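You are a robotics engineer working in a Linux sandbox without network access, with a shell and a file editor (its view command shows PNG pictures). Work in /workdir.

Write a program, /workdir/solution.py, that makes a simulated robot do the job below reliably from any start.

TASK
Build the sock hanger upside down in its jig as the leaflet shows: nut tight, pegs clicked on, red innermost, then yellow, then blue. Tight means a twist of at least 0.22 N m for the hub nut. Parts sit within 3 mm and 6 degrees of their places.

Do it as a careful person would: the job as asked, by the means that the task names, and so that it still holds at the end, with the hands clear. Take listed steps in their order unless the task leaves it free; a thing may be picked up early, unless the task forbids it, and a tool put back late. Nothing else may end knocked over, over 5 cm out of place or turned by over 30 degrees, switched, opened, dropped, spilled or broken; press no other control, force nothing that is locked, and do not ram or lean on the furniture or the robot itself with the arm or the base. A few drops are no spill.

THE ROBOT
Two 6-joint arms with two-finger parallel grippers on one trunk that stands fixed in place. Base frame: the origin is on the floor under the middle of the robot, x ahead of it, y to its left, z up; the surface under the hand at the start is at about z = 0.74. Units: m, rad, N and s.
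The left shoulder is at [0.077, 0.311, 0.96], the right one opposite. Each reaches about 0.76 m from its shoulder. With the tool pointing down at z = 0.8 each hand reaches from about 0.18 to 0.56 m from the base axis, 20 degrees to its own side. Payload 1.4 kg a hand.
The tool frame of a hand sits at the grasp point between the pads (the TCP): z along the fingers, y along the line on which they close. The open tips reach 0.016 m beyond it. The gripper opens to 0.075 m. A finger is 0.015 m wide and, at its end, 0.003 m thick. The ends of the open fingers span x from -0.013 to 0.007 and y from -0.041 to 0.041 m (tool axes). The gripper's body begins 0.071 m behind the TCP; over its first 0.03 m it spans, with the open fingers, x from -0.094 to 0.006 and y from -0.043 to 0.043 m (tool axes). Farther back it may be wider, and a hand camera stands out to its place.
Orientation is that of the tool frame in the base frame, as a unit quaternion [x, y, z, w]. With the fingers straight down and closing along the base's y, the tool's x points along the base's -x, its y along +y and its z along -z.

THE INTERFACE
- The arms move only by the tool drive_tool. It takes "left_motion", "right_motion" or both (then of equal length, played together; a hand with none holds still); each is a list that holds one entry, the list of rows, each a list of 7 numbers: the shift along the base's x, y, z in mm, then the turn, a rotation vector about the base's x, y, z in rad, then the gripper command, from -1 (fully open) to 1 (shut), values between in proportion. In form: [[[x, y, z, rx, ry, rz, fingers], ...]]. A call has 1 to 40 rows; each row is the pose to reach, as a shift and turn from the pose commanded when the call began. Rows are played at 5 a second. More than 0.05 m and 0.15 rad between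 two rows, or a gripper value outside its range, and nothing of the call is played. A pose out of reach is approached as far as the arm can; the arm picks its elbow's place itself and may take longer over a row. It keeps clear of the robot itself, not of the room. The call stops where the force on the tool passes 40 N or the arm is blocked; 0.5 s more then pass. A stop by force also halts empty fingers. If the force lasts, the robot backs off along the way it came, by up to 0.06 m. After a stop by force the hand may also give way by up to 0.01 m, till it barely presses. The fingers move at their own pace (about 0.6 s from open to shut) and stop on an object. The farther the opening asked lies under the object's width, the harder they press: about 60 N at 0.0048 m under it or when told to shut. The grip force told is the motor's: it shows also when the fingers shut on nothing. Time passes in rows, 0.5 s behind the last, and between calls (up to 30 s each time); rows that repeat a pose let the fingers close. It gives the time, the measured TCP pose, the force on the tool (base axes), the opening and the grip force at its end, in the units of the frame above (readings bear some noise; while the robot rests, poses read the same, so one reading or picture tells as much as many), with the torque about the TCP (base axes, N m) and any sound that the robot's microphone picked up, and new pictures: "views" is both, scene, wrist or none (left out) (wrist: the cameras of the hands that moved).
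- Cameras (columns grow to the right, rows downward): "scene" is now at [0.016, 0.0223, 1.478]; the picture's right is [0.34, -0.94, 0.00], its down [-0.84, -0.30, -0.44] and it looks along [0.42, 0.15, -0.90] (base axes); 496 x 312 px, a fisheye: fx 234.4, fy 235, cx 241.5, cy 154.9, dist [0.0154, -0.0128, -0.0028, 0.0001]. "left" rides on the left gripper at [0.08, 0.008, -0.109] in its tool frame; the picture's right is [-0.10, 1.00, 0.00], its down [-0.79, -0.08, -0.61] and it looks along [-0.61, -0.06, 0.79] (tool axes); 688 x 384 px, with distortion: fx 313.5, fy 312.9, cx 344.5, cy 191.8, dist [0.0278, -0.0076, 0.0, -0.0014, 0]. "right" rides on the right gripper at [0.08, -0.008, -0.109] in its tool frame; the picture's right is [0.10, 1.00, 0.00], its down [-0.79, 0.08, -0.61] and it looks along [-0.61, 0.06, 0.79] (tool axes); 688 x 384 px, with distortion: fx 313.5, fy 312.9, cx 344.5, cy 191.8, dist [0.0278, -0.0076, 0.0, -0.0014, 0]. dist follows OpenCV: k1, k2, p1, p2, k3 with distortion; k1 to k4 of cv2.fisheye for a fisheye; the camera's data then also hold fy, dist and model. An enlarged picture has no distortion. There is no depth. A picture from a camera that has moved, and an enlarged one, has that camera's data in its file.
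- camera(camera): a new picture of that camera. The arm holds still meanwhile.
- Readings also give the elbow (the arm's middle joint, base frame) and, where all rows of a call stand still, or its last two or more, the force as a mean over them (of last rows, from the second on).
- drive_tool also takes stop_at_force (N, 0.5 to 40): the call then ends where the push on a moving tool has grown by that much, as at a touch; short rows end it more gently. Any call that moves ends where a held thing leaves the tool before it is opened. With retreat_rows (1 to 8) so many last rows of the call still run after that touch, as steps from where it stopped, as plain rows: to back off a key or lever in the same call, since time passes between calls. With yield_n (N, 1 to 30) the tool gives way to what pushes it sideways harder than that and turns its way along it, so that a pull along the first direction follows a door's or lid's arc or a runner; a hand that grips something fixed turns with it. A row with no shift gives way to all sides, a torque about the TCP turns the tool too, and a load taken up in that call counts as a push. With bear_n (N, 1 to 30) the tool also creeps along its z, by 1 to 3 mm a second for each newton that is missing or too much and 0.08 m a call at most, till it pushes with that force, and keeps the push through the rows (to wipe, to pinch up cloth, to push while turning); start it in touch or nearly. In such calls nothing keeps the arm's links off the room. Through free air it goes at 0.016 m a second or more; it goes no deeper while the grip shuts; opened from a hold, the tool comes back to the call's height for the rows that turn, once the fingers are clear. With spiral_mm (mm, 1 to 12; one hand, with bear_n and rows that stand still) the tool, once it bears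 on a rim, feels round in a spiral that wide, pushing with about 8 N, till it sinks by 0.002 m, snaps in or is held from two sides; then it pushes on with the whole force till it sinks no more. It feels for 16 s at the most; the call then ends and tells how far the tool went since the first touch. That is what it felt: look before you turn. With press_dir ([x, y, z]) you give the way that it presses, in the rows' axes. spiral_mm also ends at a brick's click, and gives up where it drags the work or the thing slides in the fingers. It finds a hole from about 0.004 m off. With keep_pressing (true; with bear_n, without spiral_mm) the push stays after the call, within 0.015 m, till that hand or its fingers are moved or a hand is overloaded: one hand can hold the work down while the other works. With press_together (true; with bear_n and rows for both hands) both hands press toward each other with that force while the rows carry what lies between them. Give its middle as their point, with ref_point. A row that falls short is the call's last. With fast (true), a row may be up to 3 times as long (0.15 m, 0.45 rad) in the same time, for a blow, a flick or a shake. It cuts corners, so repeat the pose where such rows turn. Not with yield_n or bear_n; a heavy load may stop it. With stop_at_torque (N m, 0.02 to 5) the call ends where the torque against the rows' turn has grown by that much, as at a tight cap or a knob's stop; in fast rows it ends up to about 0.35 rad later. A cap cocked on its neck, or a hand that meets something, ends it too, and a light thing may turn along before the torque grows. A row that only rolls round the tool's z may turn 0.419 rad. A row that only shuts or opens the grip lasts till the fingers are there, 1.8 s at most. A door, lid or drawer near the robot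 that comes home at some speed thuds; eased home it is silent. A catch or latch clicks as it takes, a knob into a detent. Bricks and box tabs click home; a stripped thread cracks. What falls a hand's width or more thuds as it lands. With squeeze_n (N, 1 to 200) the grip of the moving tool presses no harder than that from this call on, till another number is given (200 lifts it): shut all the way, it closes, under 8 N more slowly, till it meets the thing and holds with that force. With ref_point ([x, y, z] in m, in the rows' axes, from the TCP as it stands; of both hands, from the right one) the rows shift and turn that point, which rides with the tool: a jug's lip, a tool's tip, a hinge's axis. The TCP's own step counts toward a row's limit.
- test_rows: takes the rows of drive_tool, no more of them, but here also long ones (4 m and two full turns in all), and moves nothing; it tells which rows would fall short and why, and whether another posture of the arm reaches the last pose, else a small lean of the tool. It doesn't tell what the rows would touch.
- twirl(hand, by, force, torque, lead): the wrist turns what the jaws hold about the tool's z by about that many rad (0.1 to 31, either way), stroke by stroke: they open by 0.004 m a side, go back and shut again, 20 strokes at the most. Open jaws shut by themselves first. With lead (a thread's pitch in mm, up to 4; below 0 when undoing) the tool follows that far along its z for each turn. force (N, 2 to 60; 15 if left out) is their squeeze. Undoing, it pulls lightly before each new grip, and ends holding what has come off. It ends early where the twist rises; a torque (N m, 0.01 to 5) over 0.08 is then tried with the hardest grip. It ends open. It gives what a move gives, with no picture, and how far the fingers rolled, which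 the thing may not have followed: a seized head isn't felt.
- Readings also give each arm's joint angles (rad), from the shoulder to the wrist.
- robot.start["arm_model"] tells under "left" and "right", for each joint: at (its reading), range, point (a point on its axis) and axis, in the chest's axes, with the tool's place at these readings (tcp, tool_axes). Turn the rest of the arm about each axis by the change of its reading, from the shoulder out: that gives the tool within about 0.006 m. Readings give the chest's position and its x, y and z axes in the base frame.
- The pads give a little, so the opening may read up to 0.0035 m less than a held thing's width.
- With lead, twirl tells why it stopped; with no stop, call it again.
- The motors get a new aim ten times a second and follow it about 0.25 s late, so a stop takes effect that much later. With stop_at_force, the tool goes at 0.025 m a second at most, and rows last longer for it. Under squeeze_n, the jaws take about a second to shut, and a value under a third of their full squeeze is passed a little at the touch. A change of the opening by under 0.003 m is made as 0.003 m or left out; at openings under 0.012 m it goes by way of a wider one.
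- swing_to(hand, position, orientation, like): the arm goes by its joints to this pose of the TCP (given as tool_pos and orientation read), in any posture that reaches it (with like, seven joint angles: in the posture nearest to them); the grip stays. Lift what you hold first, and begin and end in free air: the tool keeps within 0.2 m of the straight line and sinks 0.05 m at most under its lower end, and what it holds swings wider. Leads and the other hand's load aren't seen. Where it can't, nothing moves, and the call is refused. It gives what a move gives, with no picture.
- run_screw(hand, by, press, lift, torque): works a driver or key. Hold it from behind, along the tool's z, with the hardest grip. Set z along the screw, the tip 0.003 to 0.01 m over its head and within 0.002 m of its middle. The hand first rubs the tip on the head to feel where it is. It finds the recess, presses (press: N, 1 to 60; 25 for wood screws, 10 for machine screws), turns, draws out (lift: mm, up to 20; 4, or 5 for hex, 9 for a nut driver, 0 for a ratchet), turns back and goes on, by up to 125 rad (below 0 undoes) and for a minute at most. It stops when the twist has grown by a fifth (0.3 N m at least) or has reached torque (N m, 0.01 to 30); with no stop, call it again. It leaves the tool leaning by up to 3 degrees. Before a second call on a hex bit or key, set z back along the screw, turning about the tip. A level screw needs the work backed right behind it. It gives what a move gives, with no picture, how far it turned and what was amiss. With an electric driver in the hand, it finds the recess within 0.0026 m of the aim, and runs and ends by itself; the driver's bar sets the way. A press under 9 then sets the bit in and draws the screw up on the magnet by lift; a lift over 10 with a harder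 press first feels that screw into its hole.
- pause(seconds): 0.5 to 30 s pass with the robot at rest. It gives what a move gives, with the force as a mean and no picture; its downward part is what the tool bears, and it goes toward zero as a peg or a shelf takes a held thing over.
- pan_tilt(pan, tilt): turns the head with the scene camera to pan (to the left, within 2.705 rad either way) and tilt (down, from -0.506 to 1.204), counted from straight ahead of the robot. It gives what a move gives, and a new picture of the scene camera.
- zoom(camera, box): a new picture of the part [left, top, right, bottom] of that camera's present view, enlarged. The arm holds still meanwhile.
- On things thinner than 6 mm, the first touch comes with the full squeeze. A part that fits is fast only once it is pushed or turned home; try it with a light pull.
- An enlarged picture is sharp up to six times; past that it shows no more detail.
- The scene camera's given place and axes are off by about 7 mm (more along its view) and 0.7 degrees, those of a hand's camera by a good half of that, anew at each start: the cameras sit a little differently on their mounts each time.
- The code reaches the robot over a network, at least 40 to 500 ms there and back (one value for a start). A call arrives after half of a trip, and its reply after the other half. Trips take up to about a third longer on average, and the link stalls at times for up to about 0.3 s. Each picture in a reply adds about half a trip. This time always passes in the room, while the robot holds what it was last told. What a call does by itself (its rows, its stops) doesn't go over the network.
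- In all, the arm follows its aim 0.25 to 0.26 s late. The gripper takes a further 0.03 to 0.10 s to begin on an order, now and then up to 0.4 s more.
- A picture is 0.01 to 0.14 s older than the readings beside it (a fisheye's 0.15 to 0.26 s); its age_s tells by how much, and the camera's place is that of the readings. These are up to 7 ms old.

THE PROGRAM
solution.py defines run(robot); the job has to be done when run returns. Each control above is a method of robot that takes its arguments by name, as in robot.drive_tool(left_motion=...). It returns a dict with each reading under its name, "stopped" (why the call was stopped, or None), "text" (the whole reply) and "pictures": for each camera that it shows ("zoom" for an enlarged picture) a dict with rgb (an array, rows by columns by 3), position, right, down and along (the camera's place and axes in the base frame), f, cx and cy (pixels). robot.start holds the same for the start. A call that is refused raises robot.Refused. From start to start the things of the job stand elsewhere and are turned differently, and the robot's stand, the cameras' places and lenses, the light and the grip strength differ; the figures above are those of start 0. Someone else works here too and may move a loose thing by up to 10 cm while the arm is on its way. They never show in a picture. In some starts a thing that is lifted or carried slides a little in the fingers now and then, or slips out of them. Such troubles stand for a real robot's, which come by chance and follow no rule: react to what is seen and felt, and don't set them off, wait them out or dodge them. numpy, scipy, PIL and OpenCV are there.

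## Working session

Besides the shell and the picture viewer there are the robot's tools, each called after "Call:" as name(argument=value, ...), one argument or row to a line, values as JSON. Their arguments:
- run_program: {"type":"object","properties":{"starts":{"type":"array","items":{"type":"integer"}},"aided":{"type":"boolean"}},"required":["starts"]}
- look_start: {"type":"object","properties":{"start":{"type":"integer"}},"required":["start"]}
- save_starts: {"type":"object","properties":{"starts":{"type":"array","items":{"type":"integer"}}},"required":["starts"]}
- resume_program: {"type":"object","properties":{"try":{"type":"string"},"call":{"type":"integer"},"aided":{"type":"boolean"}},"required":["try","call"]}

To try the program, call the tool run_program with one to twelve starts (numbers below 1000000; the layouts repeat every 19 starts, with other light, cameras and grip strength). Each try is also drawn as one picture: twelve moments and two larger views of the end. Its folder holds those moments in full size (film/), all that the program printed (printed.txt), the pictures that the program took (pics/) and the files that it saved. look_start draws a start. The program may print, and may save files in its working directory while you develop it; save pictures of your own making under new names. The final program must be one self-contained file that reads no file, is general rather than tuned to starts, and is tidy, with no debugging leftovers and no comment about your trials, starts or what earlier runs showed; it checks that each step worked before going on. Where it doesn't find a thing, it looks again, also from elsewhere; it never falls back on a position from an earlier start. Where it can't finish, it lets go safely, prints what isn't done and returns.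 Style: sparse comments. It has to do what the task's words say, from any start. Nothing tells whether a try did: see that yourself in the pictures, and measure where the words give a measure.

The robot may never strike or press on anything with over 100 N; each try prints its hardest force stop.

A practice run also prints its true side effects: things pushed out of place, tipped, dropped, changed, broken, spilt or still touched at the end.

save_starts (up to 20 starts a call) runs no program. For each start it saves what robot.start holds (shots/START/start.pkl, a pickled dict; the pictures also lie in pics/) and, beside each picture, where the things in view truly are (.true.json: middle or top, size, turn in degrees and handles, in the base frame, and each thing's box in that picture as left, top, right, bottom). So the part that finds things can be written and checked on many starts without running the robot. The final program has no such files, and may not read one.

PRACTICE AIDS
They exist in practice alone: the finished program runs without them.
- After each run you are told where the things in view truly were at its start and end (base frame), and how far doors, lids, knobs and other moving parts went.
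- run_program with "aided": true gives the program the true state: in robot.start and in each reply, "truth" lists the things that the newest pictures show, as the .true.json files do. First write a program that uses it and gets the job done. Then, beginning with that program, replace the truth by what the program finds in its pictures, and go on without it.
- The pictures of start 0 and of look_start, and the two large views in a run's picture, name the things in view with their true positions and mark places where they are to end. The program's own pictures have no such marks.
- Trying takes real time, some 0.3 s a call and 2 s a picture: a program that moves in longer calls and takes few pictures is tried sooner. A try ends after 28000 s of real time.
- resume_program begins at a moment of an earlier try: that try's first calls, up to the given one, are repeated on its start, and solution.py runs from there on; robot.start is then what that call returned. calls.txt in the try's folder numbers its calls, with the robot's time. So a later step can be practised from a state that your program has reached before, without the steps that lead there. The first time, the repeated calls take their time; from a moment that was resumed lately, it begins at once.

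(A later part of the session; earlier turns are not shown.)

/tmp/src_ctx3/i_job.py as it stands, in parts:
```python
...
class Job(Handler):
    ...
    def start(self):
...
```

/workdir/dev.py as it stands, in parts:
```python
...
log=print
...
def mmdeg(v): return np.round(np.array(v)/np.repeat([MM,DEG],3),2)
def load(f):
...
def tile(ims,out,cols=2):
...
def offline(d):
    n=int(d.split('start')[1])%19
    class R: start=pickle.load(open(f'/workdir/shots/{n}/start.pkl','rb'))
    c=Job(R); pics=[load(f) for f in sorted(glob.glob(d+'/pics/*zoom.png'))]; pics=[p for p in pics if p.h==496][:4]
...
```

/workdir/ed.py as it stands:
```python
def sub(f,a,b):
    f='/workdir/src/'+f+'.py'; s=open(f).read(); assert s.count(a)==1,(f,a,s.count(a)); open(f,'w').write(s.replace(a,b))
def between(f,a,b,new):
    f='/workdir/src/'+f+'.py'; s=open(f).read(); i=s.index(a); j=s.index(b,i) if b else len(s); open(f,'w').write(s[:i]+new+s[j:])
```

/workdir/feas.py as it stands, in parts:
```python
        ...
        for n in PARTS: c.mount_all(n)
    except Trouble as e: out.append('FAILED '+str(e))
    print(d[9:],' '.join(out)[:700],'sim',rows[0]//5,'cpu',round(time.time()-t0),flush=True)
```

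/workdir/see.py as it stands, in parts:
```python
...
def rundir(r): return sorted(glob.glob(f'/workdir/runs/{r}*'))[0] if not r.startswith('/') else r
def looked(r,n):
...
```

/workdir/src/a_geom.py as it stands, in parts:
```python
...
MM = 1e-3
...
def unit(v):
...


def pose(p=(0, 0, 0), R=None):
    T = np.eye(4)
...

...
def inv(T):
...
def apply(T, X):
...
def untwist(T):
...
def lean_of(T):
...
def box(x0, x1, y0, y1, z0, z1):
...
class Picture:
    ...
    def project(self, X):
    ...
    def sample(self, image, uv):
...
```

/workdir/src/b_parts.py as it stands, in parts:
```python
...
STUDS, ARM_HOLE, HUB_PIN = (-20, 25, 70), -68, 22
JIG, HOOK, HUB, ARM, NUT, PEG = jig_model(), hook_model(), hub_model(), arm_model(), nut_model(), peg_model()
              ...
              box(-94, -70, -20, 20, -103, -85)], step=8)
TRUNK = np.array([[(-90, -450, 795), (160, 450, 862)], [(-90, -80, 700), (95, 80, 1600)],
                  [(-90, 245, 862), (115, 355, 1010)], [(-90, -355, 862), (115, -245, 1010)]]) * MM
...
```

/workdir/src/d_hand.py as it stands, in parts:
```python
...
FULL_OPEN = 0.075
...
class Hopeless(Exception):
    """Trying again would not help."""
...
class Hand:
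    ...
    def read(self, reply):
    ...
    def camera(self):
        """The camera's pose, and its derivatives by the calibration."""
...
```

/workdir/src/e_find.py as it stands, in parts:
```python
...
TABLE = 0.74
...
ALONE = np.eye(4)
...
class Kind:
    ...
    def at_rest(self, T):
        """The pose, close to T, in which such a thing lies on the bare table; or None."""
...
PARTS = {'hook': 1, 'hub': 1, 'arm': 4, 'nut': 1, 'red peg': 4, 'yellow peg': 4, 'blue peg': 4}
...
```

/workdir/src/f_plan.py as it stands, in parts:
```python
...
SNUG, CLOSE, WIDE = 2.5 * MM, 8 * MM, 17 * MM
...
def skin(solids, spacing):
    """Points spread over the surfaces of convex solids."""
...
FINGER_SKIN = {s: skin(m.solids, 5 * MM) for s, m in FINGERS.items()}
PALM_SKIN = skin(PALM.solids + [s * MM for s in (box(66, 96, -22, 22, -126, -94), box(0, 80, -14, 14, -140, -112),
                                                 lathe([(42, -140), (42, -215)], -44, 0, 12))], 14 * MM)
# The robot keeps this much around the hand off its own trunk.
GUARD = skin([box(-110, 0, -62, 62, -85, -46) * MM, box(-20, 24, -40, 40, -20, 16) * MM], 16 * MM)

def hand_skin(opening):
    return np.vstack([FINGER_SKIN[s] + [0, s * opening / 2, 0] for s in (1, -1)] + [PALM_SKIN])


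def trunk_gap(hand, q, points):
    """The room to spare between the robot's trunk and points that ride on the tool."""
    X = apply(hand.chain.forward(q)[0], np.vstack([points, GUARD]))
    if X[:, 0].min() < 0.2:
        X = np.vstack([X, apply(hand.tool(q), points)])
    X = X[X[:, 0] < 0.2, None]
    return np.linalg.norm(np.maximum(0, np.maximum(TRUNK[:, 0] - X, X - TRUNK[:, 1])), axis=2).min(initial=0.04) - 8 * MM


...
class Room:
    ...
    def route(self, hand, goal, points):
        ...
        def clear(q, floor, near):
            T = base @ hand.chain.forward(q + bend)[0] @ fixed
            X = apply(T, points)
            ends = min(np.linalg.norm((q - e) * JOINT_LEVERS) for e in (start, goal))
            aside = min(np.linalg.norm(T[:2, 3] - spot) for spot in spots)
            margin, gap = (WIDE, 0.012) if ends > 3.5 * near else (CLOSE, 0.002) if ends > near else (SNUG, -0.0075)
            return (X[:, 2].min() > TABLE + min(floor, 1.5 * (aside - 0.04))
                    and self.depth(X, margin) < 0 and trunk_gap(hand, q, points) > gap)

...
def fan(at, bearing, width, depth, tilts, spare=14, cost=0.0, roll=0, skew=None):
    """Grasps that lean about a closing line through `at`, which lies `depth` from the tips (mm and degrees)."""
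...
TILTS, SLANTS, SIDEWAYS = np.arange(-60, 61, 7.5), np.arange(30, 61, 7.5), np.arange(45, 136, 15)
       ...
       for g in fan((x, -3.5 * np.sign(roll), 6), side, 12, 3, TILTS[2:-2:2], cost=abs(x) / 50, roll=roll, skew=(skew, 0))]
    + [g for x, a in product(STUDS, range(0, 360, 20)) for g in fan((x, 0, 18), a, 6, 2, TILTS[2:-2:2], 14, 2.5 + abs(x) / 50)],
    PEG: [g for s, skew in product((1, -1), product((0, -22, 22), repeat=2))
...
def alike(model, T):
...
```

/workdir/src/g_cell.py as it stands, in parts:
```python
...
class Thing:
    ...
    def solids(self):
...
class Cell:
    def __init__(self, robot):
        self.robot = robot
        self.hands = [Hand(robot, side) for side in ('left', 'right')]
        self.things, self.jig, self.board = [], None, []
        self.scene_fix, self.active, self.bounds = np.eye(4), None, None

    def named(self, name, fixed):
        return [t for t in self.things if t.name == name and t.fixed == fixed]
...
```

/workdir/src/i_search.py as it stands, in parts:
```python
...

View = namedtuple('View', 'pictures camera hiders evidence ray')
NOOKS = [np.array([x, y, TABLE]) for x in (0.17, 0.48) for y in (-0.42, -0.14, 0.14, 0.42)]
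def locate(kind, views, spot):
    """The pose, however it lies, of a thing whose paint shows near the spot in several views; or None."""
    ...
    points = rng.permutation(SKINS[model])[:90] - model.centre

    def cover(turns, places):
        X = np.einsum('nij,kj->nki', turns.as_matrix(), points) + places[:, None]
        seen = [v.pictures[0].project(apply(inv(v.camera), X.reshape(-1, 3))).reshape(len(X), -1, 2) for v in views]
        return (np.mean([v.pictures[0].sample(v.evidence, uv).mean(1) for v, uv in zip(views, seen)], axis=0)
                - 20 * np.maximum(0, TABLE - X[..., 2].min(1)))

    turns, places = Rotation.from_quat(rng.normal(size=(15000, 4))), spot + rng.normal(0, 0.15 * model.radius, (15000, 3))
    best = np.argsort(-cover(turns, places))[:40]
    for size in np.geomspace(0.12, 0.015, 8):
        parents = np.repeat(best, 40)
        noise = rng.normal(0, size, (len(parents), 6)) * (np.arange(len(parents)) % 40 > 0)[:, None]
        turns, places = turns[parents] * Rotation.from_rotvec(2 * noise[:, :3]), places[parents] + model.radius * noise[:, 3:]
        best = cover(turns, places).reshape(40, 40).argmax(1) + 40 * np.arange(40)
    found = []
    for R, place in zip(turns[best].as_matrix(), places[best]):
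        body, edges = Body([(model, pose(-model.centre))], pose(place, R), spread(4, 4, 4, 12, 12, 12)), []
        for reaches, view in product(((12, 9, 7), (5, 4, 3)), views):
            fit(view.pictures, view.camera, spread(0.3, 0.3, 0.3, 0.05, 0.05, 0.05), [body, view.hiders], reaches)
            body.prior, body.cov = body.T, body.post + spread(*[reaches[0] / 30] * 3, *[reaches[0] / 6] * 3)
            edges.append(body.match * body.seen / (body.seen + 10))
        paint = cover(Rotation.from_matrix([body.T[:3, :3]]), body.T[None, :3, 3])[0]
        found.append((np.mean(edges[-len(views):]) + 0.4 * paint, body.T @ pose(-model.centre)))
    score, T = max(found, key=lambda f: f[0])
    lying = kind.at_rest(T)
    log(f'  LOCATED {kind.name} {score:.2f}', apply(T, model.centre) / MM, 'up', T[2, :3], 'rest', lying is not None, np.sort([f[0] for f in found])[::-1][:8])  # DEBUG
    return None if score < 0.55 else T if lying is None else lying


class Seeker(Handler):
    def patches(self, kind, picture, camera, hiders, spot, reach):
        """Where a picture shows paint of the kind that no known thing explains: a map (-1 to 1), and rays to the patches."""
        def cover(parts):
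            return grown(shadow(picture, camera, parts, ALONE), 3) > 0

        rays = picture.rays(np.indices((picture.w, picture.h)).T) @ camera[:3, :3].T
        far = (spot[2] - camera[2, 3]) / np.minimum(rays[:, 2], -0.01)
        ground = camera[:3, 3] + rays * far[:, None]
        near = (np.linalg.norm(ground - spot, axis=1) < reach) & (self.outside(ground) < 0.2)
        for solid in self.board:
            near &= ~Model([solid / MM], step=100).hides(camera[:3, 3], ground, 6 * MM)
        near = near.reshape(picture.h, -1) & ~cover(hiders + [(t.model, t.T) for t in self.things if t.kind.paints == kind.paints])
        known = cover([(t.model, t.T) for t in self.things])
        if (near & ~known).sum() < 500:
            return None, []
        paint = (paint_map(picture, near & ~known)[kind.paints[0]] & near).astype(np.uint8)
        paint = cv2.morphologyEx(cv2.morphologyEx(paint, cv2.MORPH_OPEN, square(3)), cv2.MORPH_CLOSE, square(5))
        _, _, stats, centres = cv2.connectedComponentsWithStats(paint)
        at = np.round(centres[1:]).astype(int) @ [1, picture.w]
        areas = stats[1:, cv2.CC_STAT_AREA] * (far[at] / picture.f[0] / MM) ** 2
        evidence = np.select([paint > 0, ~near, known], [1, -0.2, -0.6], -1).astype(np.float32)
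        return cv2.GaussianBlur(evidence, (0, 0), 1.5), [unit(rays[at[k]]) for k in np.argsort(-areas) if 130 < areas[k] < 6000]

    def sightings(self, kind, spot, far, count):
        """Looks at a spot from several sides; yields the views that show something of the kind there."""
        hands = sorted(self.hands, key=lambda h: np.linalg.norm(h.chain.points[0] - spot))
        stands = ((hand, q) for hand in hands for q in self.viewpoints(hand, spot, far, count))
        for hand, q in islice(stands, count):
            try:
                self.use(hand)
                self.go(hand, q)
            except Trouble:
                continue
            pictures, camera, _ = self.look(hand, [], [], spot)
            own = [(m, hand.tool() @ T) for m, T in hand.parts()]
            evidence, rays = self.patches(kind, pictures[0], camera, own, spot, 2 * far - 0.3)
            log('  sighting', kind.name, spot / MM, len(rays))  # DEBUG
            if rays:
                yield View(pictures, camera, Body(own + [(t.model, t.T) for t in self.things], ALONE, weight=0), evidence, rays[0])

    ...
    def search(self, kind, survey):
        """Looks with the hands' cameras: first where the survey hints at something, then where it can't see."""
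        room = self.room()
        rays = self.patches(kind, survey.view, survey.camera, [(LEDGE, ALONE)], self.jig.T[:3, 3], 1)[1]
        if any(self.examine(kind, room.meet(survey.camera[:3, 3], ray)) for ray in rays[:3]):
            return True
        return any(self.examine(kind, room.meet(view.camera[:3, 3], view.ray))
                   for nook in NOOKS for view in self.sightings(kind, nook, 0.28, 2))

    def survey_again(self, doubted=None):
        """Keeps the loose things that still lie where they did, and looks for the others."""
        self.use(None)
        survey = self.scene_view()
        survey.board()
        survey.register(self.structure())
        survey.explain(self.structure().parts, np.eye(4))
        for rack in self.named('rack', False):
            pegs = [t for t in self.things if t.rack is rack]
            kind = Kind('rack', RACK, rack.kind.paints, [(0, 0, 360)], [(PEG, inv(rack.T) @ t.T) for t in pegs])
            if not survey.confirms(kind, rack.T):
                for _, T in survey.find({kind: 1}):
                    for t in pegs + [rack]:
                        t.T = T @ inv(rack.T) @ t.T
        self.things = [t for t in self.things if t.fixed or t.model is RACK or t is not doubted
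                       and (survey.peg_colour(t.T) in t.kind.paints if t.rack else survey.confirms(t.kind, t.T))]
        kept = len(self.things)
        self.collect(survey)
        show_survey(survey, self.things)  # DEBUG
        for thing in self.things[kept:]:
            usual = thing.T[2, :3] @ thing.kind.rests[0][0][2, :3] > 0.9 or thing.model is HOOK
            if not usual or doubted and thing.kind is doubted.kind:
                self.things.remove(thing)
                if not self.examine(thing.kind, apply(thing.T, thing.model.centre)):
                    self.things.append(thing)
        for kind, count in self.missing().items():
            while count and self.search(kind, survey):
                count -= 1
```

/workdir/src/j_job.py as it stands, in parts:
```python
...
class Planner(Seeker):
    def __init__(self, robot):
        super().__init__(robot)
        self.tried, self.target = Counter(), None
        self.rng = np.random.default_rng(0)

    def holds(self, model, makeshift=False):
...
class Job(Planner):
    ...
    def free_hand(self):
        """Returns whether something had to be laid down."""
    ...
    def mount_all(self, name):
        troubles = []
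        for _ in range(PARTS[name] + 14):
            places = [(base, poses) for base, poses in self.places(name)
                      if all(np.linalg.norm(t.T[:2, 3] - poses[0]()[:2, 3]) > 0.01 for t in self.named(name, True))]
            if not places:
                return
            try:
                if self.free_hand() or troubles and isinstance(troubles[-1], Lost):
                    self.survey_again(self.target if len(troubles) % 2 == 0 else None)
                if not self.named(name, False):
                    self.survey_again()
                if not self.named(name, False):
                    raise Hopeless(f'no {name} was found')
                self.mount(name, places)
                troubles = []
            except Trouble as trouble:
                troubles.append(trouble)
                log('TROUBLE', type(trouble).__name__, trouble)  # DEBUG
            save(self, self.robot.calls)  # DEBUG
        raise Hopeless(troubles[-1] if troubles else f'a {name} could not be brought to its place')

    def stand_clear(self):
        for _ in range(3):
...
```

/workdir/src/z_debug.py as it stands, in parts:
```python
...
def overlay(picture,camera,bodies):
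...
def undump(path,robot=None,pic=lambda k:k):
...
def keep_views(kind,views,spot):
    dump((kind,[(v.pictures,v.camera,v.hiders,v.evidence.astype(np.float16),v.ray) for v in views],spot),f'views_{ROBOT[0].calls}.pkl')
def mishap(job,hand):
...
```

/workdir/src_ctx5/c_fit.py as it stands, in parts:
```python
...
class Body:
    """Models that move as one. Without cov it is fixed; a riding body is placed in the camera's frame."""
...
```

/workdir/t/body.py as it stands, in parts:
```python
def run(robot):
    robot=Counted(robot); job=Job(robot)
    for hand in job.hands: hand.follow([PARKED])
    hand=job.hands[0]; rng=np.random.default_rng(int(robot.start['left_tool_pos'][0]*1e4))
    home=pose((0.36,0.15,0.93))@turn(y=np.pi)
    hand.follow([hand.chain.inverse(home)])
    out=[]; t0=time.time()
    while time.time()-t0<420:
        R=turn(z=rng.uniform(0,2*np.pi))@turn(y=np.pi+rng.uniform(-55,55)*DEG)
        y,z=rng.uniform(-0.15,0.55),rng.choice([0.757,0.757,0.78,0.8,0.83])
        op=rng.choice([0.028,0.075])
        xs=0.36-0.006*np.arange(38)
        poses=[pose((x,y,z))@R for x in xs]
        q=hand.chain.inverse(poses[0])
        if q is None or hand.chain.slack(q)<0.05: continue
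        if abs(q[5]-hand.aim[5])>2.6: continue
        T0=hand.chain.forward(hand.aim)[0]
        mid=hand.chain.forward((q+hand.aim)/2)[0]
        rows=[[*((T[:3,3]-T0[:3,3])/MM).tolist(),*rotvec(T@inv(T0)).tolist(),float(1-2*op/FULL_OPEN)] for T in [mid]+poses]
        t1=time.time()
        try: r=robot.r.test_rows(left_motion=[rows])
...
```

```bash
cd /workdir; cat > /tmp/e.py <<'E'
from ed import *
between('f_plan',"# The robot keeps this much","def trunk_gap",'''

def hand_skin(opening):
    return np.vstack([FINGER_SKIN[s] + [0, s * opening / 2, 0] for s in (1, -1)] + [PALM_SKIN])


# What the robot keeps off its own trunk, whatever the opening.
GUARD = np.vstack([hand_skin(FULL_OPEN), skin([box(-102, 0, -64, 64, -75, -46) * MM], 16 * MM)])


''')
sub('f_plan',"min(initial=0.04) - 8 * MM","min(initial=0.04) - 6 * MM")
sub('f_plan',"(SNUG, -0.0075)","(SNUG, -0.0055)")
sub('f_plan',"box(66, 96, -22, 22, -126, -94)","box(66, 98, -21, 21, -130, -98)")
sub('b_parts',"(160, 450, 862)","(160, 450, 857)")
sub('f_plan',"fan((x, 0, 18), a, 6, 2, TILTS[2:-2:2], 14","fan((x, 0, 18), a, 6, 2, TILTS[::2], 14")
sub('j_job','''        for _ in range(PARTS[name] + 14):
            places''','''        for turns_left in range(PARTS[name] + 14, -1, -1):
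            places''')
sub('j_job','''                return
            try:
                if self.free_hand()''','''                return
            if not turns_left:
                raise Hopeless(troubles[-1] if troubles else f'a {name} could not be brought to its place')
            try:
                if self.free_hand()''')
sub('j_job','''  # DEBUG
        raise Hopeless(troubles[-1] if troubles else f'a {name} could not be brought to its place')
''','''  # DEBUG
''')
E
python3 - < /tmp/e.py; sed -n 20,36p src/f_plan.py; sed -i 's/except Trouble as e/except (Trouble,Hopeless) as e/' feas.py; python3 why.py runs/027_start13 runs/028_start18 | cut -c1-200 | grep -v None | head -30
```

```text
    return points[np.unique(np.round(points / spacing), axis=0, return_index=True)[1]]


FINGER_SKIN = {s: skin(m.solids, 5 * MM) for s, m in FINGERS.items()}
PALM_SKIN = skin(PALM.solids + [s * MM for s in (box(66, 98, -21, 21, -130, -98), box(0, 80, -14, 14, -140, -112),
                                                 lathe([(42, -140), (42, -215)], -44, 0, 12))], 14 * MM)


def hand_skin(opening):
    return np.vstack([FINGER_SKIN[s] + [0, s * opening / 2, 0] for s in (1, -1)] + [PALM_SKIN])


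# What the robot keeps off its own trunk, whatever the opening.
GUARD = np.vstack([hand_skin(FULL_OPEN), skin([box(-102, 0, -64, 64, -75, -46) * MM], 16 * MM)])


def trunk_gap(hand, q, points):
runs/027_start13 [ 219.4 -290.3] -129.92799358550437
1311 488 304 15
dep -13.1 slack 0.72 gap 30.9 real 45.8 at [22.6  6.6 30.1] z [-4.7  1.7 -8.7] x [-8.1  3.   5. ] q [-11.4  36.3 126.6  46.8  85.7   7.4] (np.float64(0.37376436197336016), array([0., 0., 0.]))
dep -3.9 slack 0.64 gap 29.5 real 35.5 at [-20.    3.6  31.5] z [-2.   1.7 -9.7] x [-7.4  6.2  2.6] q [ -7.7  22.5 138.1  32.2  82.   31.4] (np.float64(1.1728809001147034), array([0., 0., 0.]))
dep -13.1 slack 0.73 gap 25.8 real 48.8 at [-17.6   6.6  30.1] z [-2.5  4.3 -8.7] x [-4.3  7.5  5. ] q [-20.   32.7 132.9  38.2  71.3  35.9] (np.float64(0.15304388130664598), array([-0., -0.,  0.]))
dep -14.0 slack 0.55 gap 18.6 real 39.5 at [-18.8   3.4  31.5] z [-1.3  2.2 -9.7] x [-4.8  8.4  2.6] q [-13.6  19.1 143.6  27.8  79.2  45.4] (np.float64(0.2007557836463366), array([-0., -0.,  0.]))
dep -13.1 slack 0.74 gap 18.9 real 24.9 at [65.5  5.4 30.1] z [-5.  -0.  -8.7] x [-8.7 -0.   5. ] q [-10.3  33.6 132.5  43.5  95.1  -9. ] (np.float64(1.3620214898733014), array([-0.,  0.,  0.]))
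dep -13.1 slack 0.77 gap 15.7 real 38.2 at [25.   7.  30.1] z [-3.8  3.2 -8.7] x [-6.6  5.6  5. ] q [-20.8  34.8 129.7  44.1  80.6  16.7] (np.float64(1.1637271673912999), array([0., 0., 0.]))
dep -14.1 slack 0.60 gap 13.4 real 19.4 at [23.8  3.4 31.5] z [-2.4  0.9 -9.7] x [-9.1  3.3  2.6] q [-10.   21.3 140.5  33.   87.4   9.6] (np.float64(0.3839494554433022), array([0., 0., 0.]))
dep -13.1 slack 0.57 gap 8.4 real 33.3 at [-15.5   5.4  30.1] z [-0.9  4.9 -8.7] x [-1.5  8.5  5. ] q [-27.5  27.9 142.4  29.1  66.6  48.4] (np.float64(1.1939303810965047), array([-0., -0.,  0.]))
dep -15.2 slack 0.39 gap 7.9 real 13.9 at [-20.  -0.  32.] z [  0.  -0. -10.] x [-5.   8.7 -0. ] q [ -3.9   7.5 152.5  20.   90.   56.1] (np.float64(1.2709676403251302), array([-0., -0.,  0.]))
dep -14.0 slack 0.43 gap 5.9 real 30.1 at [-17.7   2.8  31.5] z [-0.5  2.5 -9.7] x [-1.7  9.5  2.6] q [-18.5  14.6 150.5  22.1  76.8  60.6] (np.float64(1.251655494612827), array([-0., -0.,  0.]))
dep -14.1 slack 0.56 gap 6.3 real 24.0 at [25.   3.6 31.5] z [-2.   1.7 -9.7] x [-7.4  6.2  2.6] q [-17.5  19.8 142.9  31.3  84.3  21.7] (np.float64(1.1964373380158344), array([0., 0., 0.]))
dep -15.2 slack 0.44 gap 6.9 real 13.0 at [-20.  -0.  32.] z [  0.  -0. -10.] x [-7.7  6.4 -0. ] q [ -0.9   9.5 149.9  20.6  90.   39. ] (np.float64(2.245912112375009), array([0., 0., 0.]))
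dep -13.1 slack 0.76 gap 4.6 real 19.1 at [67.6  6.6 30.1] z [-4.7  1.7 -8.7] x [-8.1  3.   5. ] q [-20.5  34.2 131.3  44.5  90.2  -0.5] (np.float64(1.164453584156464), array([ 0., -0.,  0.]))
dep -13.1 slack 0.68 gap 4.4 real 19.1 at [63.9  3.5 30.1] z [-4.7 -1.7 -8.7] x [-8.1 -3.   5. ] q [ -0.   32.  135.9  40.6  99.9 -17.6] (np.float64(1.4365412839206968), array([0. , 0. , 0.1]))
runs/028_start18 [ 166. -385.] -94.0
1342 684 473 22
dep -3.4 slack 0.57 gap 18.6 real 26.1 at [80.2  0.  19.7] z [ 0.4  6.1 -7.9] x [0.6 7.9 6.1] q [-73.2  48.5 111.6  55.6  77.5  16.8] (np.float64(1.2271179696338244), array([-0., -0.,  0.]))
dep -3.7 slack 0.70 gap 13.6 real 21.3 at [78.8  0.  20.7] z [ 0.3  5.  -8.7] x [0.6 8.6 5. ] q [-72.1  41.4 118.8  48.   79.2  19.2] (np.float64(0.3771209893383342), array([-0., -0.,  0.]))
dep -13.1 slack 0.60 gap 13.2 real 19.5 at [76.1  3.5 30.1] z [-2.2  4.5 -8.7] x [-3.8  7.8  5. ] q [-59.8  41.9 114.5  53.6  87.9   3.6] (np.float64(0.2062968988393309), array([ 0., -0.,  0.]))
dep -13.1 slack 0.61 gap 11.9 real 18.2 at [74.5  5.4 30.1] z [-3.6  3.5 -8.7] x [-6.2  6.   5. ] q [-51.6  41.7 114.9  53.2  93.8  -6.6] (np.float64(1.2041190991565884), array([ 0., -0.,  0.]))
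dep -13.1 slack 0.64 gap 11.5 real 17.7 at [76.9  1.2 30.1] z [-0.5  5.  -8.7] x [-0.9  8.6  5. ] q [-68.   40.6 117.   51.4  82.   14. ] (np.float64(1.194131233042279), array([ 0., -0.,  0.]))
dep -0.8 slack 0.62 gap 10.4 real 20.1 at [78.8  2.  20.5] z [-1.2  5.1 -8.5] x [1.5 8.6 4.9] q [-68.1  43.7 115.1  52.3  85.2  27.2] (np.float64(1.3985884620706135), array([ 0., -0.,  0.]))
dep -13.1 slack 0.66 gap 10.4 real 16.6 at [72.4  6.6 30.1] z [-4.6  2.  -8.7] x [-7.9  3.5  5. ] q [-43.5  40.  118.3  50.3  99.6 -17.1] (np.float64(1.1885441398088517), array([ 0., -0.,  0.]))
dep -11.2 slack 0.74 gap 10.0 real 17.8 at [-20.    7.   30.1] z [-5.   0.3 -8.7] x [-8.6  0.6  5. ] q [-17.5  33.5 132.6  43.2  96.7 -11.8] (np.float64(1.3599611636704827), array([ 0., -0.,  0.]))
dep -0.8 slack 0.75 gap 10.1 real 16.1 at [78.8 -2.  20.5] z [ 1.8  4.9 -8.5] x [-0.3  8.7  4.9] q [-76.4  40.5 121.4  44.9  72.8  10.9] (np.float64(1.359994303609776), array([-0.,  0.,  0.]))
dep -3.4 slack 0.60 gap 8.9 real 16.5 at [68.2  0.  19.7] z [ 0.4  6.1 -7.9] x [0.6 7.9 6.1] q [-72.4  47.1 114.9  53.5  77.   17.4] (np.float64(2.213200614508551), array([-0., -0.,  0.]))
dep -1.2 slack 0.80 gap 8.7 real 14.7 at [77.2 -2.2 21.3] z [ 1.9  3.7 -9.1] x [-0.   9.3  3.8] q [-75.7  33.2 128.9  36.8  74.2  13.6] (np.float64(1.1405486834385539), array([-0., -0.,  0.]))
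dep -4.1 slack 0.83 gap 8.5 real 16.3 at [77.2  0.  21.5] z [ 0.3  3.8 -9.2] x [0.6 9.2 3.8] q [-70.7  34.4 125.9  40.5  81.3  21.7] (np.float64(1.1492955996518042), array([-0., -0.,  0.]))
```

```bash
cd /workdir; cat > /tmp/e.py <<'E'
from ed import *
sub('f_plan',"""    + [g for x, a in product(STUDS, range(0, 360, 20)) for g in fan((x, 0, 18), a, 6, 2, TILTS[::2], 14, 2.5 + abs(x) / 50)],""",
"""    + [g for x, a, tilt in product(STUDS, range(0, 360, 20), (-45, -37, -30, -15, 0, 15, 30, 37, 45))
       for g in fan((x, 0, 16 + abs(tilt) / 15), a, 6, 2, [tilt], 14, 2.5 + abs(x) / 50)],""")
E
python3 - < /tmp/e.py; (python3 feas.py runs/027_start13 runs/028_start18 runs/011_start15 > /tmp/f.txt 2>&1 &); cat see.py; grep -n "TROUBLE\|MOUNT red\|thud" runs/028_start24/log.txt | head -12 | cut -c1-200; sed -n '/^class Kind/,/^class Survey/p' src/e_find.py
```

```text
"""see.py RUN COLS SCALE n n n ... -> v/a.jpg (overlays of logged looks); n suffix r = raw"""
from dev import *
_log=log
exec(open('/workdir/src/z_debug.py').read()); log=_log
def rundir(r): return sorted(glob.glob(f'/workdir/runs/{r}*'))[0] if not r.startswith('/') else r
def looked(r,n):
    d=rundir(r); files=sorted(glob.glob(d+'/pics/*.png'),key=lambda f:int(f.split('/')[-1].split('_')[0])); files=files[-int(open(d+'/npics').read()):]
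    return undump(f'{d}/d/{n:03d}.pkl',None,lambda k:load(files[k]))
if __name__=='__main__':
    ims=[]
    for a in sys.argv[4:]:
        p,c,b=looked(sys.argv[1],int(a.rstrip('r'))); im=p.rgb[:,:,::-1].copy() if a[-1]=='r' else overlay(p,c,b)
        s=float(sys.argv[3]); im=cv2.resize(im,None,fx=s,fy=s,interpolation=cv2.INTER_AREA); cv2.putText(im,a,(3,14),0,.45,(0,255,255),1); ims.append(im)
    tile(ims,'/workdir/v/a.jpg',int(sys.argv[2]))
204:[346/84] MOUNT red peg right from [421.7  78.1] to [ 450.25 -173.03] costs 0.6 0.1 at [-0.    3.06 62.39] tilt 23
221:[365/89] MOUNT red peg right from [ 485.18 -448.66] to [350.05 -73.99] costs 0.5 0.2 at [-0.    2.07 62.73] tilt 15
238:[386/94] MOUNT red peg right from [ 439.57 -408.34] to [ 350.07 -174.69] costs 0.4 0.2 at [-0.    1.04 62.93] tilt 8
255:[405/99] MOUNT red peg left from [410.03 165.53] to [449.38 -74.39] costs 0.7 0.2 at [-0.    4.   61.93] tilt 30
312:[482/116]     TEXT drive_tool ['heard: thud', 'stopped in row 6 (right hand): the held thing left the tool; the commanded pose is now the measured one']
314:[483/116] TROUBLE Lost the yellow peg slipped out of the fingers
336:[508/121] TROUBLE Lost the yellow peg lies where it cannot be taken
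341:[514/121] TROUBLE Lost the yellow peg lies where it cannot be taken
346:[519/121] TROUBLE Lost the yellow peg lies where it cannot be taken
351:[524/121] TROUBLE Lost the yellow peg lies where it cannot be taken
356:[529/121] TROUBLE Lost the yellow peg lies where it cannot be taken
361:[534/121] TROUBLE Lost the yellow peg lies where it cannot be taken
class Kind:
    """A sort of thing: its shape and paints, and the ways it can lie, each with the yaw after which it repeats."""

    def __init__(self, name, model, paints, rests, extras=()):
        self.name, self.model, self.paints = name, model, paints
        self.rests = [(resting(model, x, y), period * DEG) for x, y, period in rests]
        self.parts = [(model, ALONE)] + list(extras)

    def at_rest(self, T):
        """The pose, close to T, in which such a thing lies on the bare table; or None."""
        for (rest, _), U in product(self.rests, alike(self.model, T)):
            foot = U @ inv(rest)
            if lean_of(foot) < min(7 * DEG, 0.004 / self.model.radius) and abs(foot[2, 3] - TABLE) < 2.5 * MM:
                return flat(*foot[:2, 3], TABLE, yaw_of(foot)) @ rest
        return None


KINDS = {k.name: k for k in [
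    Kind('jig', JIG, ['wood'], [(0, 0, 180)]),
    Kind('rack', RACK, ['wood'] + PEG_COLOURS, [(0, 0, 180)], [(PEG, T) for T in RACK_PLACES]),
    Kind('hook', HOOK, ['teal'], [(-80, 0, 360), (80, 0, 360)]),
    Kind('hub', HUB, ['teal'], [(0, 0, 90), (180, 0, 90)]),
    Kind('nut', NUT, ['teal'], [(0, 0, 1), (180, 0, 1)]),
    Kind('arm', ARM, ['white'], [(0, 0, 360), (90, 0, 360), (-90, 0, 360)]),
    *[Kind(c + ' peg', PEG, [c], [(0, 0, 180), (90, 0, 360), (0, 97, 360)]) for c in PEG_COLOURS]]}
PARTS = {'hook': 1, 'hub': 1, 'arm': 4, 'nut': 1, 'red peg': 4, 'yellow peg': 4, 'blue peg': 4}


def from_above(pictures, camera, size=1.25 * MM):
    """One picture, as if looking straight down, out of several that were taken from one spot."""
    x0, x1, y0, y1 = REGION
    rows, columns = np.mgrid[:int((x1 - x0) / size), :int((y1 - y0) / size)]
    ground = np.c_[x1 - rows.ravel() * size, y1 - columns.ravel() * size, np.full(rows.size, TABLE)]
    X = apply(inv(camera), ground)
    rgb, depth = np.zeros((*rows.shape, 3), np.uint8), np.zeros(rows.shape)
    for p in pictures:
        uv = p.project(X).reshape(*rows.shape, 2)
        inside = np.minimum(uv, [p.w - 1, p.h - 1] - uv).min(2) * (X[:, 2] > 0.6 * np.linalg.norm(X, axis=1) - 0.2).reshape(rows.shape)
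        better = inside > depth
        rgb[better], depth[better] = p.sample(p.rgb, uv)[better], inside[better]
    x, y, z = camera[:3, 3]
    view = Picture(dict(rgb=rgb, position=(x, y, z), right=(0, -1, 0), down=(-1, 0, 0), along=(0, 0, -1),
                        f=(z - TABLE) / size, cx=(y1 - y) / size, cy=(x1 - x) / size))
    view.covered = depth > 0
    view.middle = (np.abs(ground[:, :2] - [0.42, 0]) < [0.2, 0.62]).all(1).reshape(rows.shape)
    return view


def paint_map(picture, middle):
    """The paint of each pixel, as masks by name, judged against the colour of the table's middle."""
    tone = np.log(picture.soft + 8)
    tone = tone - np.median(tone[middle & (picture.rgb.max(2) > 50)], axis=0)
    hue = tone[..., :2] - tone[..., 1:]
    nearest = np.argmin([((hue - p) ** 2).sum(2) for p in PAINTS.values()], axis=0)
    masks = {name: nearest == k for k, name in enumerate(PAINTS)}
    grey, neutral = tone.mean(2), np.abs(hue - 0.06).max(2) < 0.15
    behind = cv2.medianBlur(np.clip(160 + 80 * grey, 0, 255).astype(np.uint8), 61) / 80 - 2
    masks['pale'] = neutral & (grey > 0.35)
    masks['white'] = neutral & (grey > np.minimum(behind, 0.25) + 0.27)
    masks['table'] &= ~masks['pale'] & (np.abs(hue).max(2) < 0.1) & (grey > -0.55)
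    return masks


def shadow(picture, camera, parts, T, corner=(0, 0), shape=None, scale=1.0):
    """The pixels that the parts cover, in the picture or in a window of it."""
    mask = np.zeros(shape or (picture.h, picture.w), np.uint8)
    for model, offset in parts:
        X = apply(inv(camera) @ T @ offset, model.corners)
        uv, k = np.clip((picture.project(X) - corner) * 8 * scale, -1e5, 1e5).astype(np.int32), 0
        for solid in model.solids:
            if X[k:k + len(solid), 2].min() > 0.01:
                cv2.fillConvexPoly(mask, cv2.convexHull(uv[k:k + len(solid)]), 1, shift=3)
            k += len(solid)
    return mask


def grown(mask, pixels):
    return cv2.dilate(mask.astype(np.uint8), cv2.getStructuringElement(cv2.MORPH_ELLIPSE, (2 * pixels + 1,) * 2))


def square(side):
    return np.ones((side, side), np.uint8)


def largest(mask):
    count, labels = cv2.connectedComponents(mask)
    return (labels == 1 + np.bincount(labels.ravel(), minlength=count + 1)[1:].argmax()).astype(np.uint8)


def filled(mask):
    return cv2.fillConvexPoly(np.zeros_like(mask), cv2.convexHull(cv2.findNonZero(mask)), 1) if mask.any() else mask


def hole_darkness(picture, camera, T):
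    """How much darker an arm is at its hole than on either side of it."""
    at = [picture.project(apply(inv(camera) @ T, circle(1.2, 12, ARM_HOLE + x, 0, 6) * MM)) for x in (0, -7, 7)]
    hole, *sides = (picture.sample(picture.tone, uv[None]).mean() for uv in at)
    return min(sides) - hole


class Survey:
```

```bash
cd /workdir; cat > loc.py <<'E'
from see import *
import see,dev,re
np.set_printoptions(precision=2)
def test(run,ims):
    d=rundir(run); L=open(d+'/log.txt').read().split('\n'); done=set(); state=None
    for l in L:
        m=re.match(r'\[(\d+)/(\d+)\] SAVED (\d+)',l)
        if m: state=m[3]
        m=re.match(r'\[(\d+)/(\d+)\] MOUNT (.*?) (left|right) from \[ *(\S+) +(\S+) *\]',l)
        if not m or m[3] in done: continue
        done.add(m[3]); job=undump(f'{d}/state_{state}.pkl'); job.bounds=ConvexHull(np.vstack([s[:,:2] for t in job.things for s in t.solids()])).equations
        hand=[h for h in job.hands if h.side==m[4]][0]
        t=min(job.named(m[3],False),key=lambda t:np.linalg.norm(t.T[:2,3]/MM-[float(m[5]),float(m[6])])); job.things.remove(t)
        spot=apply(t.T,t.model.centre); views=[]
        for n in (int(m[2])+1,int(m[2])+2):
            p,cam,bodies=looked(run,n); f=[b for b in bodies if b.rides][0]
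            own=[(mm,cam@f.T@T) for mm,T in f.parts]; t0=time.time()
            ev,rays=job.patches(t.kind,p,cam,own,spot,.14)
            if rays: views.append(View([p],cam,Body(own+[(x.model,x.T) for x in job.things],ALONE,weight=0),ev,rays[0]))
        print(run,m[3],len(views),'patch time %.1f'%(time.time()-t0),spot/MM)
        if not views: continue
        t0=time.time(); T=locate(t.kind,views,spot+[.003,-.003,.003]); print('   time %.0f'%(time.time()-t0),T is not None and min((mmdeg(untwist(inv(U)@T)) for U in alike(t.model,t.T)),key=lambda v:np.abs(v).sum()))
        v=views[0]; im=overlay(v.pictures[0],v.camera,[Body(t.model,T)] if T is not None else []); im[v.evidence>.5,0]=255; ims.append(cv2.resize(im,None,fx=.55,fy=.55,interpolation=cv2.INTER_AREA))
ims=[]
for r in sys.argv[1:]: test(r,ims)
tile(ims,'v/a.jpg',4)
E
timeout 560 python3 loc.py 028_start19; cat /tmp/f.txt
```

```text
028_start19 hook 2 patch time 0.1 [316.43 124.94 751.15]
  LOCATED hook 0.93 [316.53 123.24 750.2 ] up [ 0.   -0.99  0.17] rest True [0.93 0.93 0.93 0.93 0.93 0.93 0.93 0.93]
   time 1 [ 0.95 -0.27 -1.54  0.    0.49 -0.09]
028_start19 hub 2 patch time 0.1 [ 515.34 -201.96  747.55]
  LOCATED hub 1.10 [ 515.5  -201.88  746.97] up [0. 0. 1.] rest True [1.1 1.1 1.1 1.1 1.1 1.1 1.1 1. ]
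   time 2 [ 0.1  -0.14  0.    0.    0.    0.14]
028_start19 arm 2 patch time 0.1 [ 455.12 -614.79  750.5 ]
  LOCATED arm 0.99 [ 453.84 -613.75  751.9 ] up [-0.    0.01  1.  ] rest True [0.99 0.97 0.96 0.95 0.92 0.92 0.91 0.91]
   time 1 [-0.52  1.65 -0.    0.01  0.   -0.19]
028_start19 nut 2 patch time 0.2 [299.47 -65.17 750.  ]
  LOCATED nut 1.12 [299.48 -65.44 749.6 ] up [ 0.   -0.01  1.  ] rest True [1.12 1.12 1.12 1.12 1.11 1.11 1.11 1.11]
   time 2 [ 0.25  0.02  0.    0.    0.   -3.96]
028_start19 red peg 2 patch time 0.1 [ 536.76 -381.43  791.37]
  LOCATED red peg 0.65 [ 537.74 -390.08  806.01] up [0.82 0.06 0.57] rest False [0.65 0.64 0.61 0.6  0.6  0.6  0.59 0.58]
   time 1 [ -4.08  39.07  30.6   46.09 -39.54  82.31]
028_start19 yellow peg 1 patch time 0.1 [401.7  218.74 791.2 ]
  LOCATED yellow peg 0.58 [397.46 219.92 790.18] up [ 0.91 -0.14 -0.38] rest False [0.58 0.55 0.51 0.5  0.5  0.49 0.49 0.48]
   time 1 [  0.95 -35.78  50.6  -94.92 -73.78 -55.02]
028_start19 blue peg 2 patch time 0.1 [ 500.51 -290.45  790.83]
  LOCATED blue peg 0.69 [ 499.45 -283.31  808.17] up [0.92 0.08 0.4 ] rest False [0.69 0.68 0.67 0.66 0.66 0.62 0.62 0.61]
   time 1 [ -4.44  41.22  39.95  55.9  -47.43  78.45]
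```

View /workdir/v/a.jpg

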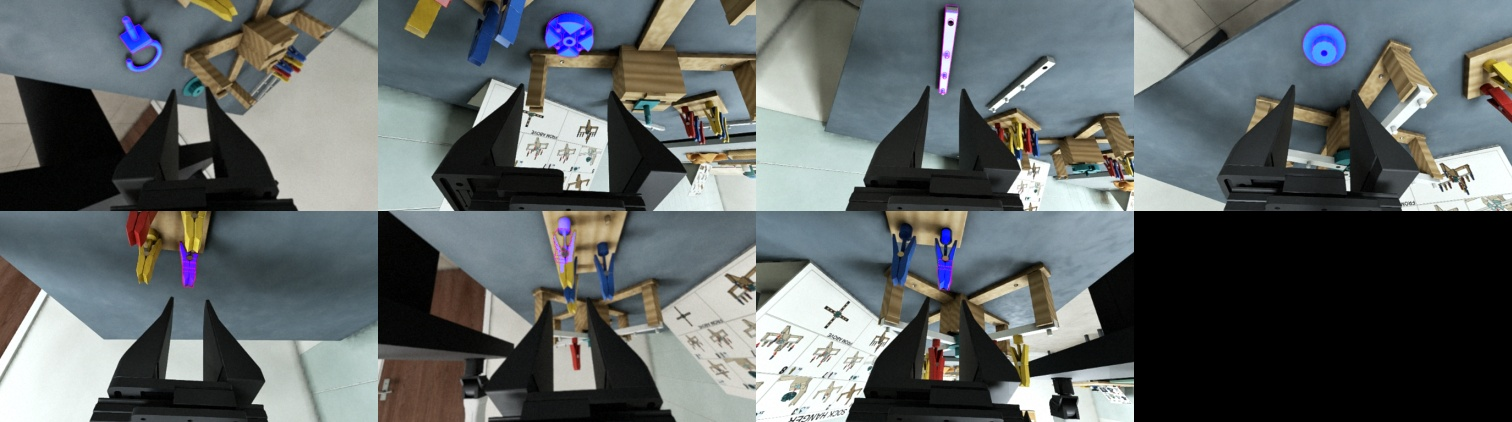

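```bash
cd /workdir; cat > /tmp/e.py <<'E'
from ed import *
sub('i_search',"'pictures camera hiders evidence ray')","'pictures camera hiders evidence ray marks')")
between('i_search',"        seen = [v.pictures[0].project","    turns, places = Rotation.from_quat",'''        score = -20 * np.maximum(0, TABLE - X[..., 2].min(1))
        for view in views:
            picture = view.pictures[0]
            uv = picture.project(apply(inv(view.camera), X.reshape(-1, 3))).reshape(len(X), -1, 2)
            blur = 0.2 * model.radius * picture.f[0] / np.linalg.norm(spot - view.camera[:3, 3])
            explained = [1 / (1 + (((uv - mark) ** 2).sum(2).min(1) / blur ** 2) ** 2) for mark in view.marks]
            score += (picture.sample(view.evidence, uv).mean(1) + 2 * np.mean(explained, axis=0) - 2) / len(views)
        return score

''')
sub('i_search',"a map (-1 to 1), and rays to the patches.","a map (-1 to 1), and each patch's ray and pixels.")
sub('i_search',"_, _, stats, centres = cv2","_, labels, stats, centres = cv2")
between('i_search',"        return cv2.GaussianBlur(evidence","    def sightings",'''        found = [(unit(rays[at[k]]), self.rng.choice(np.argwhere(labels.T == k + 1), 30)) for k in np.argsort(-areas) if 130 < areas[k] < 6000]
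        return cv2.GaussianBlur(evidence, (0, 0), 1.5), found

''')
sub('i_search',"evidence, rays = self.patches(kind, pictures[0]","evidence, found = self.patches(kind, pictures[0]")
sub('i_search',"""len(rays))  # DEBUG
            if rays:""","""len(found))  # DEBUG
            if found:""")
sub('i_search',"evidence, rays[0])","evidence, *found[0])")
sub('i_search',"rays = self.patches(kind, survey.view","found = self.patches(kind, survey.view")
sub('i_search',"for ray in rays[:3]","for ray, _ in found[:3]")
sub('z_debug',"v.evidence.astype(np.float16),v.ray)","v.evidence.astype(np.float16),v.ray,v.marks)")
sub('j_job',"        self.rng = np.random.default_rng(0)\n","")
sub('g_cell',"np.eye(4), None, None\n","np.eye(4), None, None\n        self.rng = np.random.default_rng(0)\n")
E
python3 - < /tmp/e.py; sed -i 's/ev,rays\[0\]/ev,*rays[0]/; s/; job.bounds=/; job.rng=np.random.default_rng(0); job.bounds=/' loc.py; timeout 560 python3 loc.py 028_start19 028_start39 028_start26 | grep -v patch | cut -c1-150; cat /tmp/f.txt
```

```text
  LOCATED hook 0.91 [316.57 123.38 750.31] up [ 0.   -0.99  0.17] rest True [0.91 0.91 0.91 0.91 0.91 0.91 0.91 0.91]
   time 4 [ 0.93 -0.25 -1.39  0.    0.48 -0.09]
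  LOCATED hub 1.02 [ 515.48 -201.91  746.99] up [0. 0. 1.] rest True [1.02 1.02 1.02 1.01 1.01 0.88 0.88 0.87]
   time 4 [ 0.07 -0.12  0.    0.    0.    0.14]
  LOCATED arm 1.00 [ 453.68 -613.42  745.25] up [-0.03  0.05 -1.  ] rest False [1.   0.99 0.99 0.98 0.97 0.97 0.97 0.95]
   time 4 [ -0.78   1.46  15.73   0.33 178.16   4.15]
  LOCATED nut 1.06 [299.47 -65.43 749.62] up [-0.   -0.01  1.  ] rest True [1.06 1.06 1.06 1.06 1.06 1.06 1.06 1.06]
   time 4 [ 0.25 -0.06  0.    0.   -0.   -2.05]
  LOCATED red peg 0.53 [ 535.3  -387.64  798.95] up [-0.97  0.15  0.21] rest False [0.53 0.52 0.52 0.52 0.52 0.49 0.49 0.49]
   time 4 False
  LOCATED yellow peg 0.77 [400.51 217.59 790.76] up [-0.    0.01  1.  ] rest False [0.77 0.76 0.57 0.55 0.52 0.49 0.49 0.49]
   time 2 [-1.33 -0.58 -0.43  0.78  0.12 -1.19]
  LOCATED blue peg 0.72 [ 500.4  -285.75  789.5 ] up [-0.   -0.19  0.98] rest False [0.72 0.57 0.54 0.53 0.52 0.52 0.52 0.51]
   time 4 [ -0.19  -2.55  -0.62 -11.17  -0.27   2.73]
  LOCATED hook 0.88 [384.57 251.74 750.83] up [ 0.01 -0.99  0.16] rest True [0.88 0.88 0.88 0.88 0.88 0.88 0.88 0.88]
   time 4 [-1.26  0.08  0.45  0.   -0.3   0.05]
  LOCATED hub 0.99 [ 391.21 -328.13  747.75] up [-0.  0.  1.] rest True [0.99 0.99 0.99 0.98 0.98 0.98 0.98 0.98]
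   time 4 [ 0.78 -0.36  0.   -0.   -0.    0.17]
  LOCATED arm 1.02 [ 307.4  -435.37  747.56] up [-0.    0.07 -1.  ] rest False [1.02 1.02 1.01 1.01 1.01 0.98 0.96 0.94]
   time 4 [ -1.23   1.84  18.04 176.19   0.09  -0.19]
  LOCATED nut 1.06 [ 303.49 -125.86  749.97] up [0. 0. 1.] rest True [1.06 1.06 1.05 1.05 1.05 1.04 1.04 1.04]
   time 2 [-0.26 -0.01  0.   -0.    0.    1.26]
  LOCATED red peg 0.58 [602.44 184.67 804.49] up [ 0.86 -0.01  0.5 ] rest False [0.58 0.58 0.57 0.57 0.57 0.57 0.57 0.57]
   time 4 [  0.79  41.96  31.69  45.36 -47.53  79.59]
  LOCATED yellow peg 1.02 [ 525.82 -204.5   791.03] up [-0.    0.01  1.  ] rest False [1.02 0.99 0.99 0.96 0.96 0.94 0.93 0.93]
   time 4 [ 0.81  0.32 -0.19  0.29  0.19  0.02]
  LOCATED blue peg 0.93 [533.83 207.29 790.78] up [0. 0. 1.] rest False [0.93 0.79 0.75 0.6  0.59 0.57 0.56 0.56]
   time 4 [-0.15  1.   -0.13  0.25  0.11 -0.26]
  LOCATED hook 0.86 [274.49  79.06 750.8 ] up [-0.   -0.98  0.18] rest True [0.86 0.86 0.86 0.86 0.85 0.85 0.85 0.85]
   time 4 [ 0.18 -0.22 -1.23  0.   -0.22  0.04]
  LOCATED hub 0.98 [ 256.04 -270.7   747.16] up [-0.  0.  1.] rest True [0.98 0.98 0.98 0.98 0.98 0.97 0.97 0.97]
   time 5 [-0.11  0.14  0.    0.    0.    0.01]
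  LOCATED arm 1.04 [ 480.59 -606.87  744.69] up [ 0.01  0.03 -1.  ] rest False [1.04 1.03 1.03 1.02 1.   1.   0.99 0.99]
   time 4 [  -2.38   -2.38   15.18    0.19 -179.32   -2.4 ]
  LOCATED nut 1.02 [ 275.19 -503.89  750.13] up [0.02 0.   1.  ] rest True [1.02 1.01 1.01 1.01 1.01 1.01 1.01 1.01]
   time 4 [ 2.63 -1.09  0.    0.   -0.   -1.27]
  LOCATED red peg 0.64 [ 454.34 -315.83  806.15] up [-0.84  0.13  0.52] rest False [0.64 0.63 0.6  0.6  0.6  0.58 0.58 0.57]
   time 4 [ -2.87  31.09  32.75  46.01  42.9  -68.87]
  LOCATED yellow peg 0.61 [402.21 154.   781.41] up [0.01 0.13 0.99] rest False [0.61 0.58 0.56 0.56 0.54 0.54 0.54 0.54]
   time 4 [-0.56 10.34 -9.58  7.56  0.38 15.32]
  LOCATED blue peg 0.74 [ 469.06 -273.31  788.88] up [0.15 0.01 0.99] rest False [0.74 0.72 0.7  0.68 0.67 0.67 0.67 0.62]
   time 4 [ 4.75  0.96 -1.71  0.84 -8.68  5.12]
{'hook': 418, 'hub': 51, 'nut': 16, 'arm': 125, 'peg': 54}
start13 h:l38 h:r8 a:r8 a:l30 a:l15 <DETOUR arm right 3.8 [ 334.3 -384.7  740. ] lean 8.537736462515939e-07 14 at [-18.8   3.4  30.5] way [-0.1 -0.2 -1. ] 3.0> a:r8 n:r8 span180 r:r15 r:r8 r:l23 r:l23 y:l23 y:l15 y:r8 y:r15 b:r45 b:r38 b:l30 b:l8 sim 630 cpu 69
```

```bash
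cd /workdir; cat > /tmp/e.py <<'E'
from ed import *
between('i_search',"            edges.append(body.match","    log(f'  LOCATED",'''            edges.append((body.match * body.seen, body.seen + 10))
        paint = cover(Rotation.from_matrix([body.T[:3, :3]]), body.T[None, :3, 3])[0]
        (matched, seen), T = np.sum(edges[-len(views):], axis=0), body.T @ pose(-model.centre)
        found.append((matched / seen + 0.4 * paint, matched, T, kind.at_rest(T)))
    score, _, T, lying = max(found, key=lambda f: f[0] + 0.15 * np.log(1 + f[1]) + 0.08 * (f[3] is not None))
''')
sub('i_search',"""            usual = thing.T[2, :3] @ thing.kind.rests[0][0][2, :3] > 0.9 or thing.model is HOOK
""","""            usual = thing.model is HOOK or thing.model is not PEG and lean_of(thing.T) < 0.1
""")
E
python3 - < /tmp/e.py; grep -n "def lean_of" -A3 src/a_geom.py; timeout 560 python3 loc.py 028_start19 028_start39 | grep -A1 "LOCATED arm" | cut -c1-150; cat /tmp/f.txt; mkdir -p t; cat > t/drops.py <<'E'
_PLANS=__PLANS__
_run=run
def run(robot):
    DROPS.update(_PLANS.get(round(robot.start['left_tool_pos'][2],3),{}))
    _run(robot)
E
cat > mkdrops.py <<'E'
import pickle,sys
plans=eval(sys.argv[1]); z={n:round(pickle.load(open(f'shots/{n}/start.pkl','rb'))['left_tool_pos'][2],3) for n in plans}
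open('t/x.py','w').write(open('t/drops.py').read().replace('__PLANS__',repr({z[n]:p for n,p in plans.items()}))); print(z)
E
```

```text
68:def lean_of(T):
69-    return np.arccos(np.clip(T[2, 2], -1, 1))
70-
71-
  LOCATED arm 0.99 [ 454.03 -613.61  751.7 ] up [-0.    0.01  1.  ] rest True [1.   0.99 0.99 0.98 0.97 0.97 0.97 0.95]
   time 4 [-0.27  1.68 -0.    0.01  0.   -0.19]
--
  LOCATED arm 1.02 [ 307.44 -435.46  747.12] up [-0.01  0.07 -1.  ] rest False [1.02 1.02 1.01 1.01 1.   0.98 0.97 0.94]
   time 4 [ -1.27   1.82  17.6  176.2    0.08  -0.66]
{'hook': 418, 'hub': 51, 'nut': 16, 'arm': 125, 'peg': 54}
start13 h:l38 h:r8 a:r8 a:l30 a:l15 <DETOUR arm right 3.8 [ 334.3 -384.7  740. ] lean 8.537736462515939e-07 14 at [-18.8   3.4  30.5] way [-0.1 -0.2 -1. ] 3.0> a:r8 n:r8 span180 r:r15 r:r8 r:l23 r:l23 y:l23 y:l15 y:r8 y:r15 b:r45 b:r38 b:l30 b:l8 sim 630 cpu 69
start18 h:l38 h:r0 a:r8 a:l23 a:l8 <DETOUR arm right 4.6 [ 431.1 -336.7  740. ] lean 0.0 18 at [78.8  0.  20.7] way [-0.5  0.  -0.9] 2.3> a:r8 n:r8 span180 r:r15 r:r15 r:l23 r:l23 y:l23 y:l8 y:r0 y:r15 b:r15 b:r38 b:l23 b:l8 sim 618 cpu 77
```

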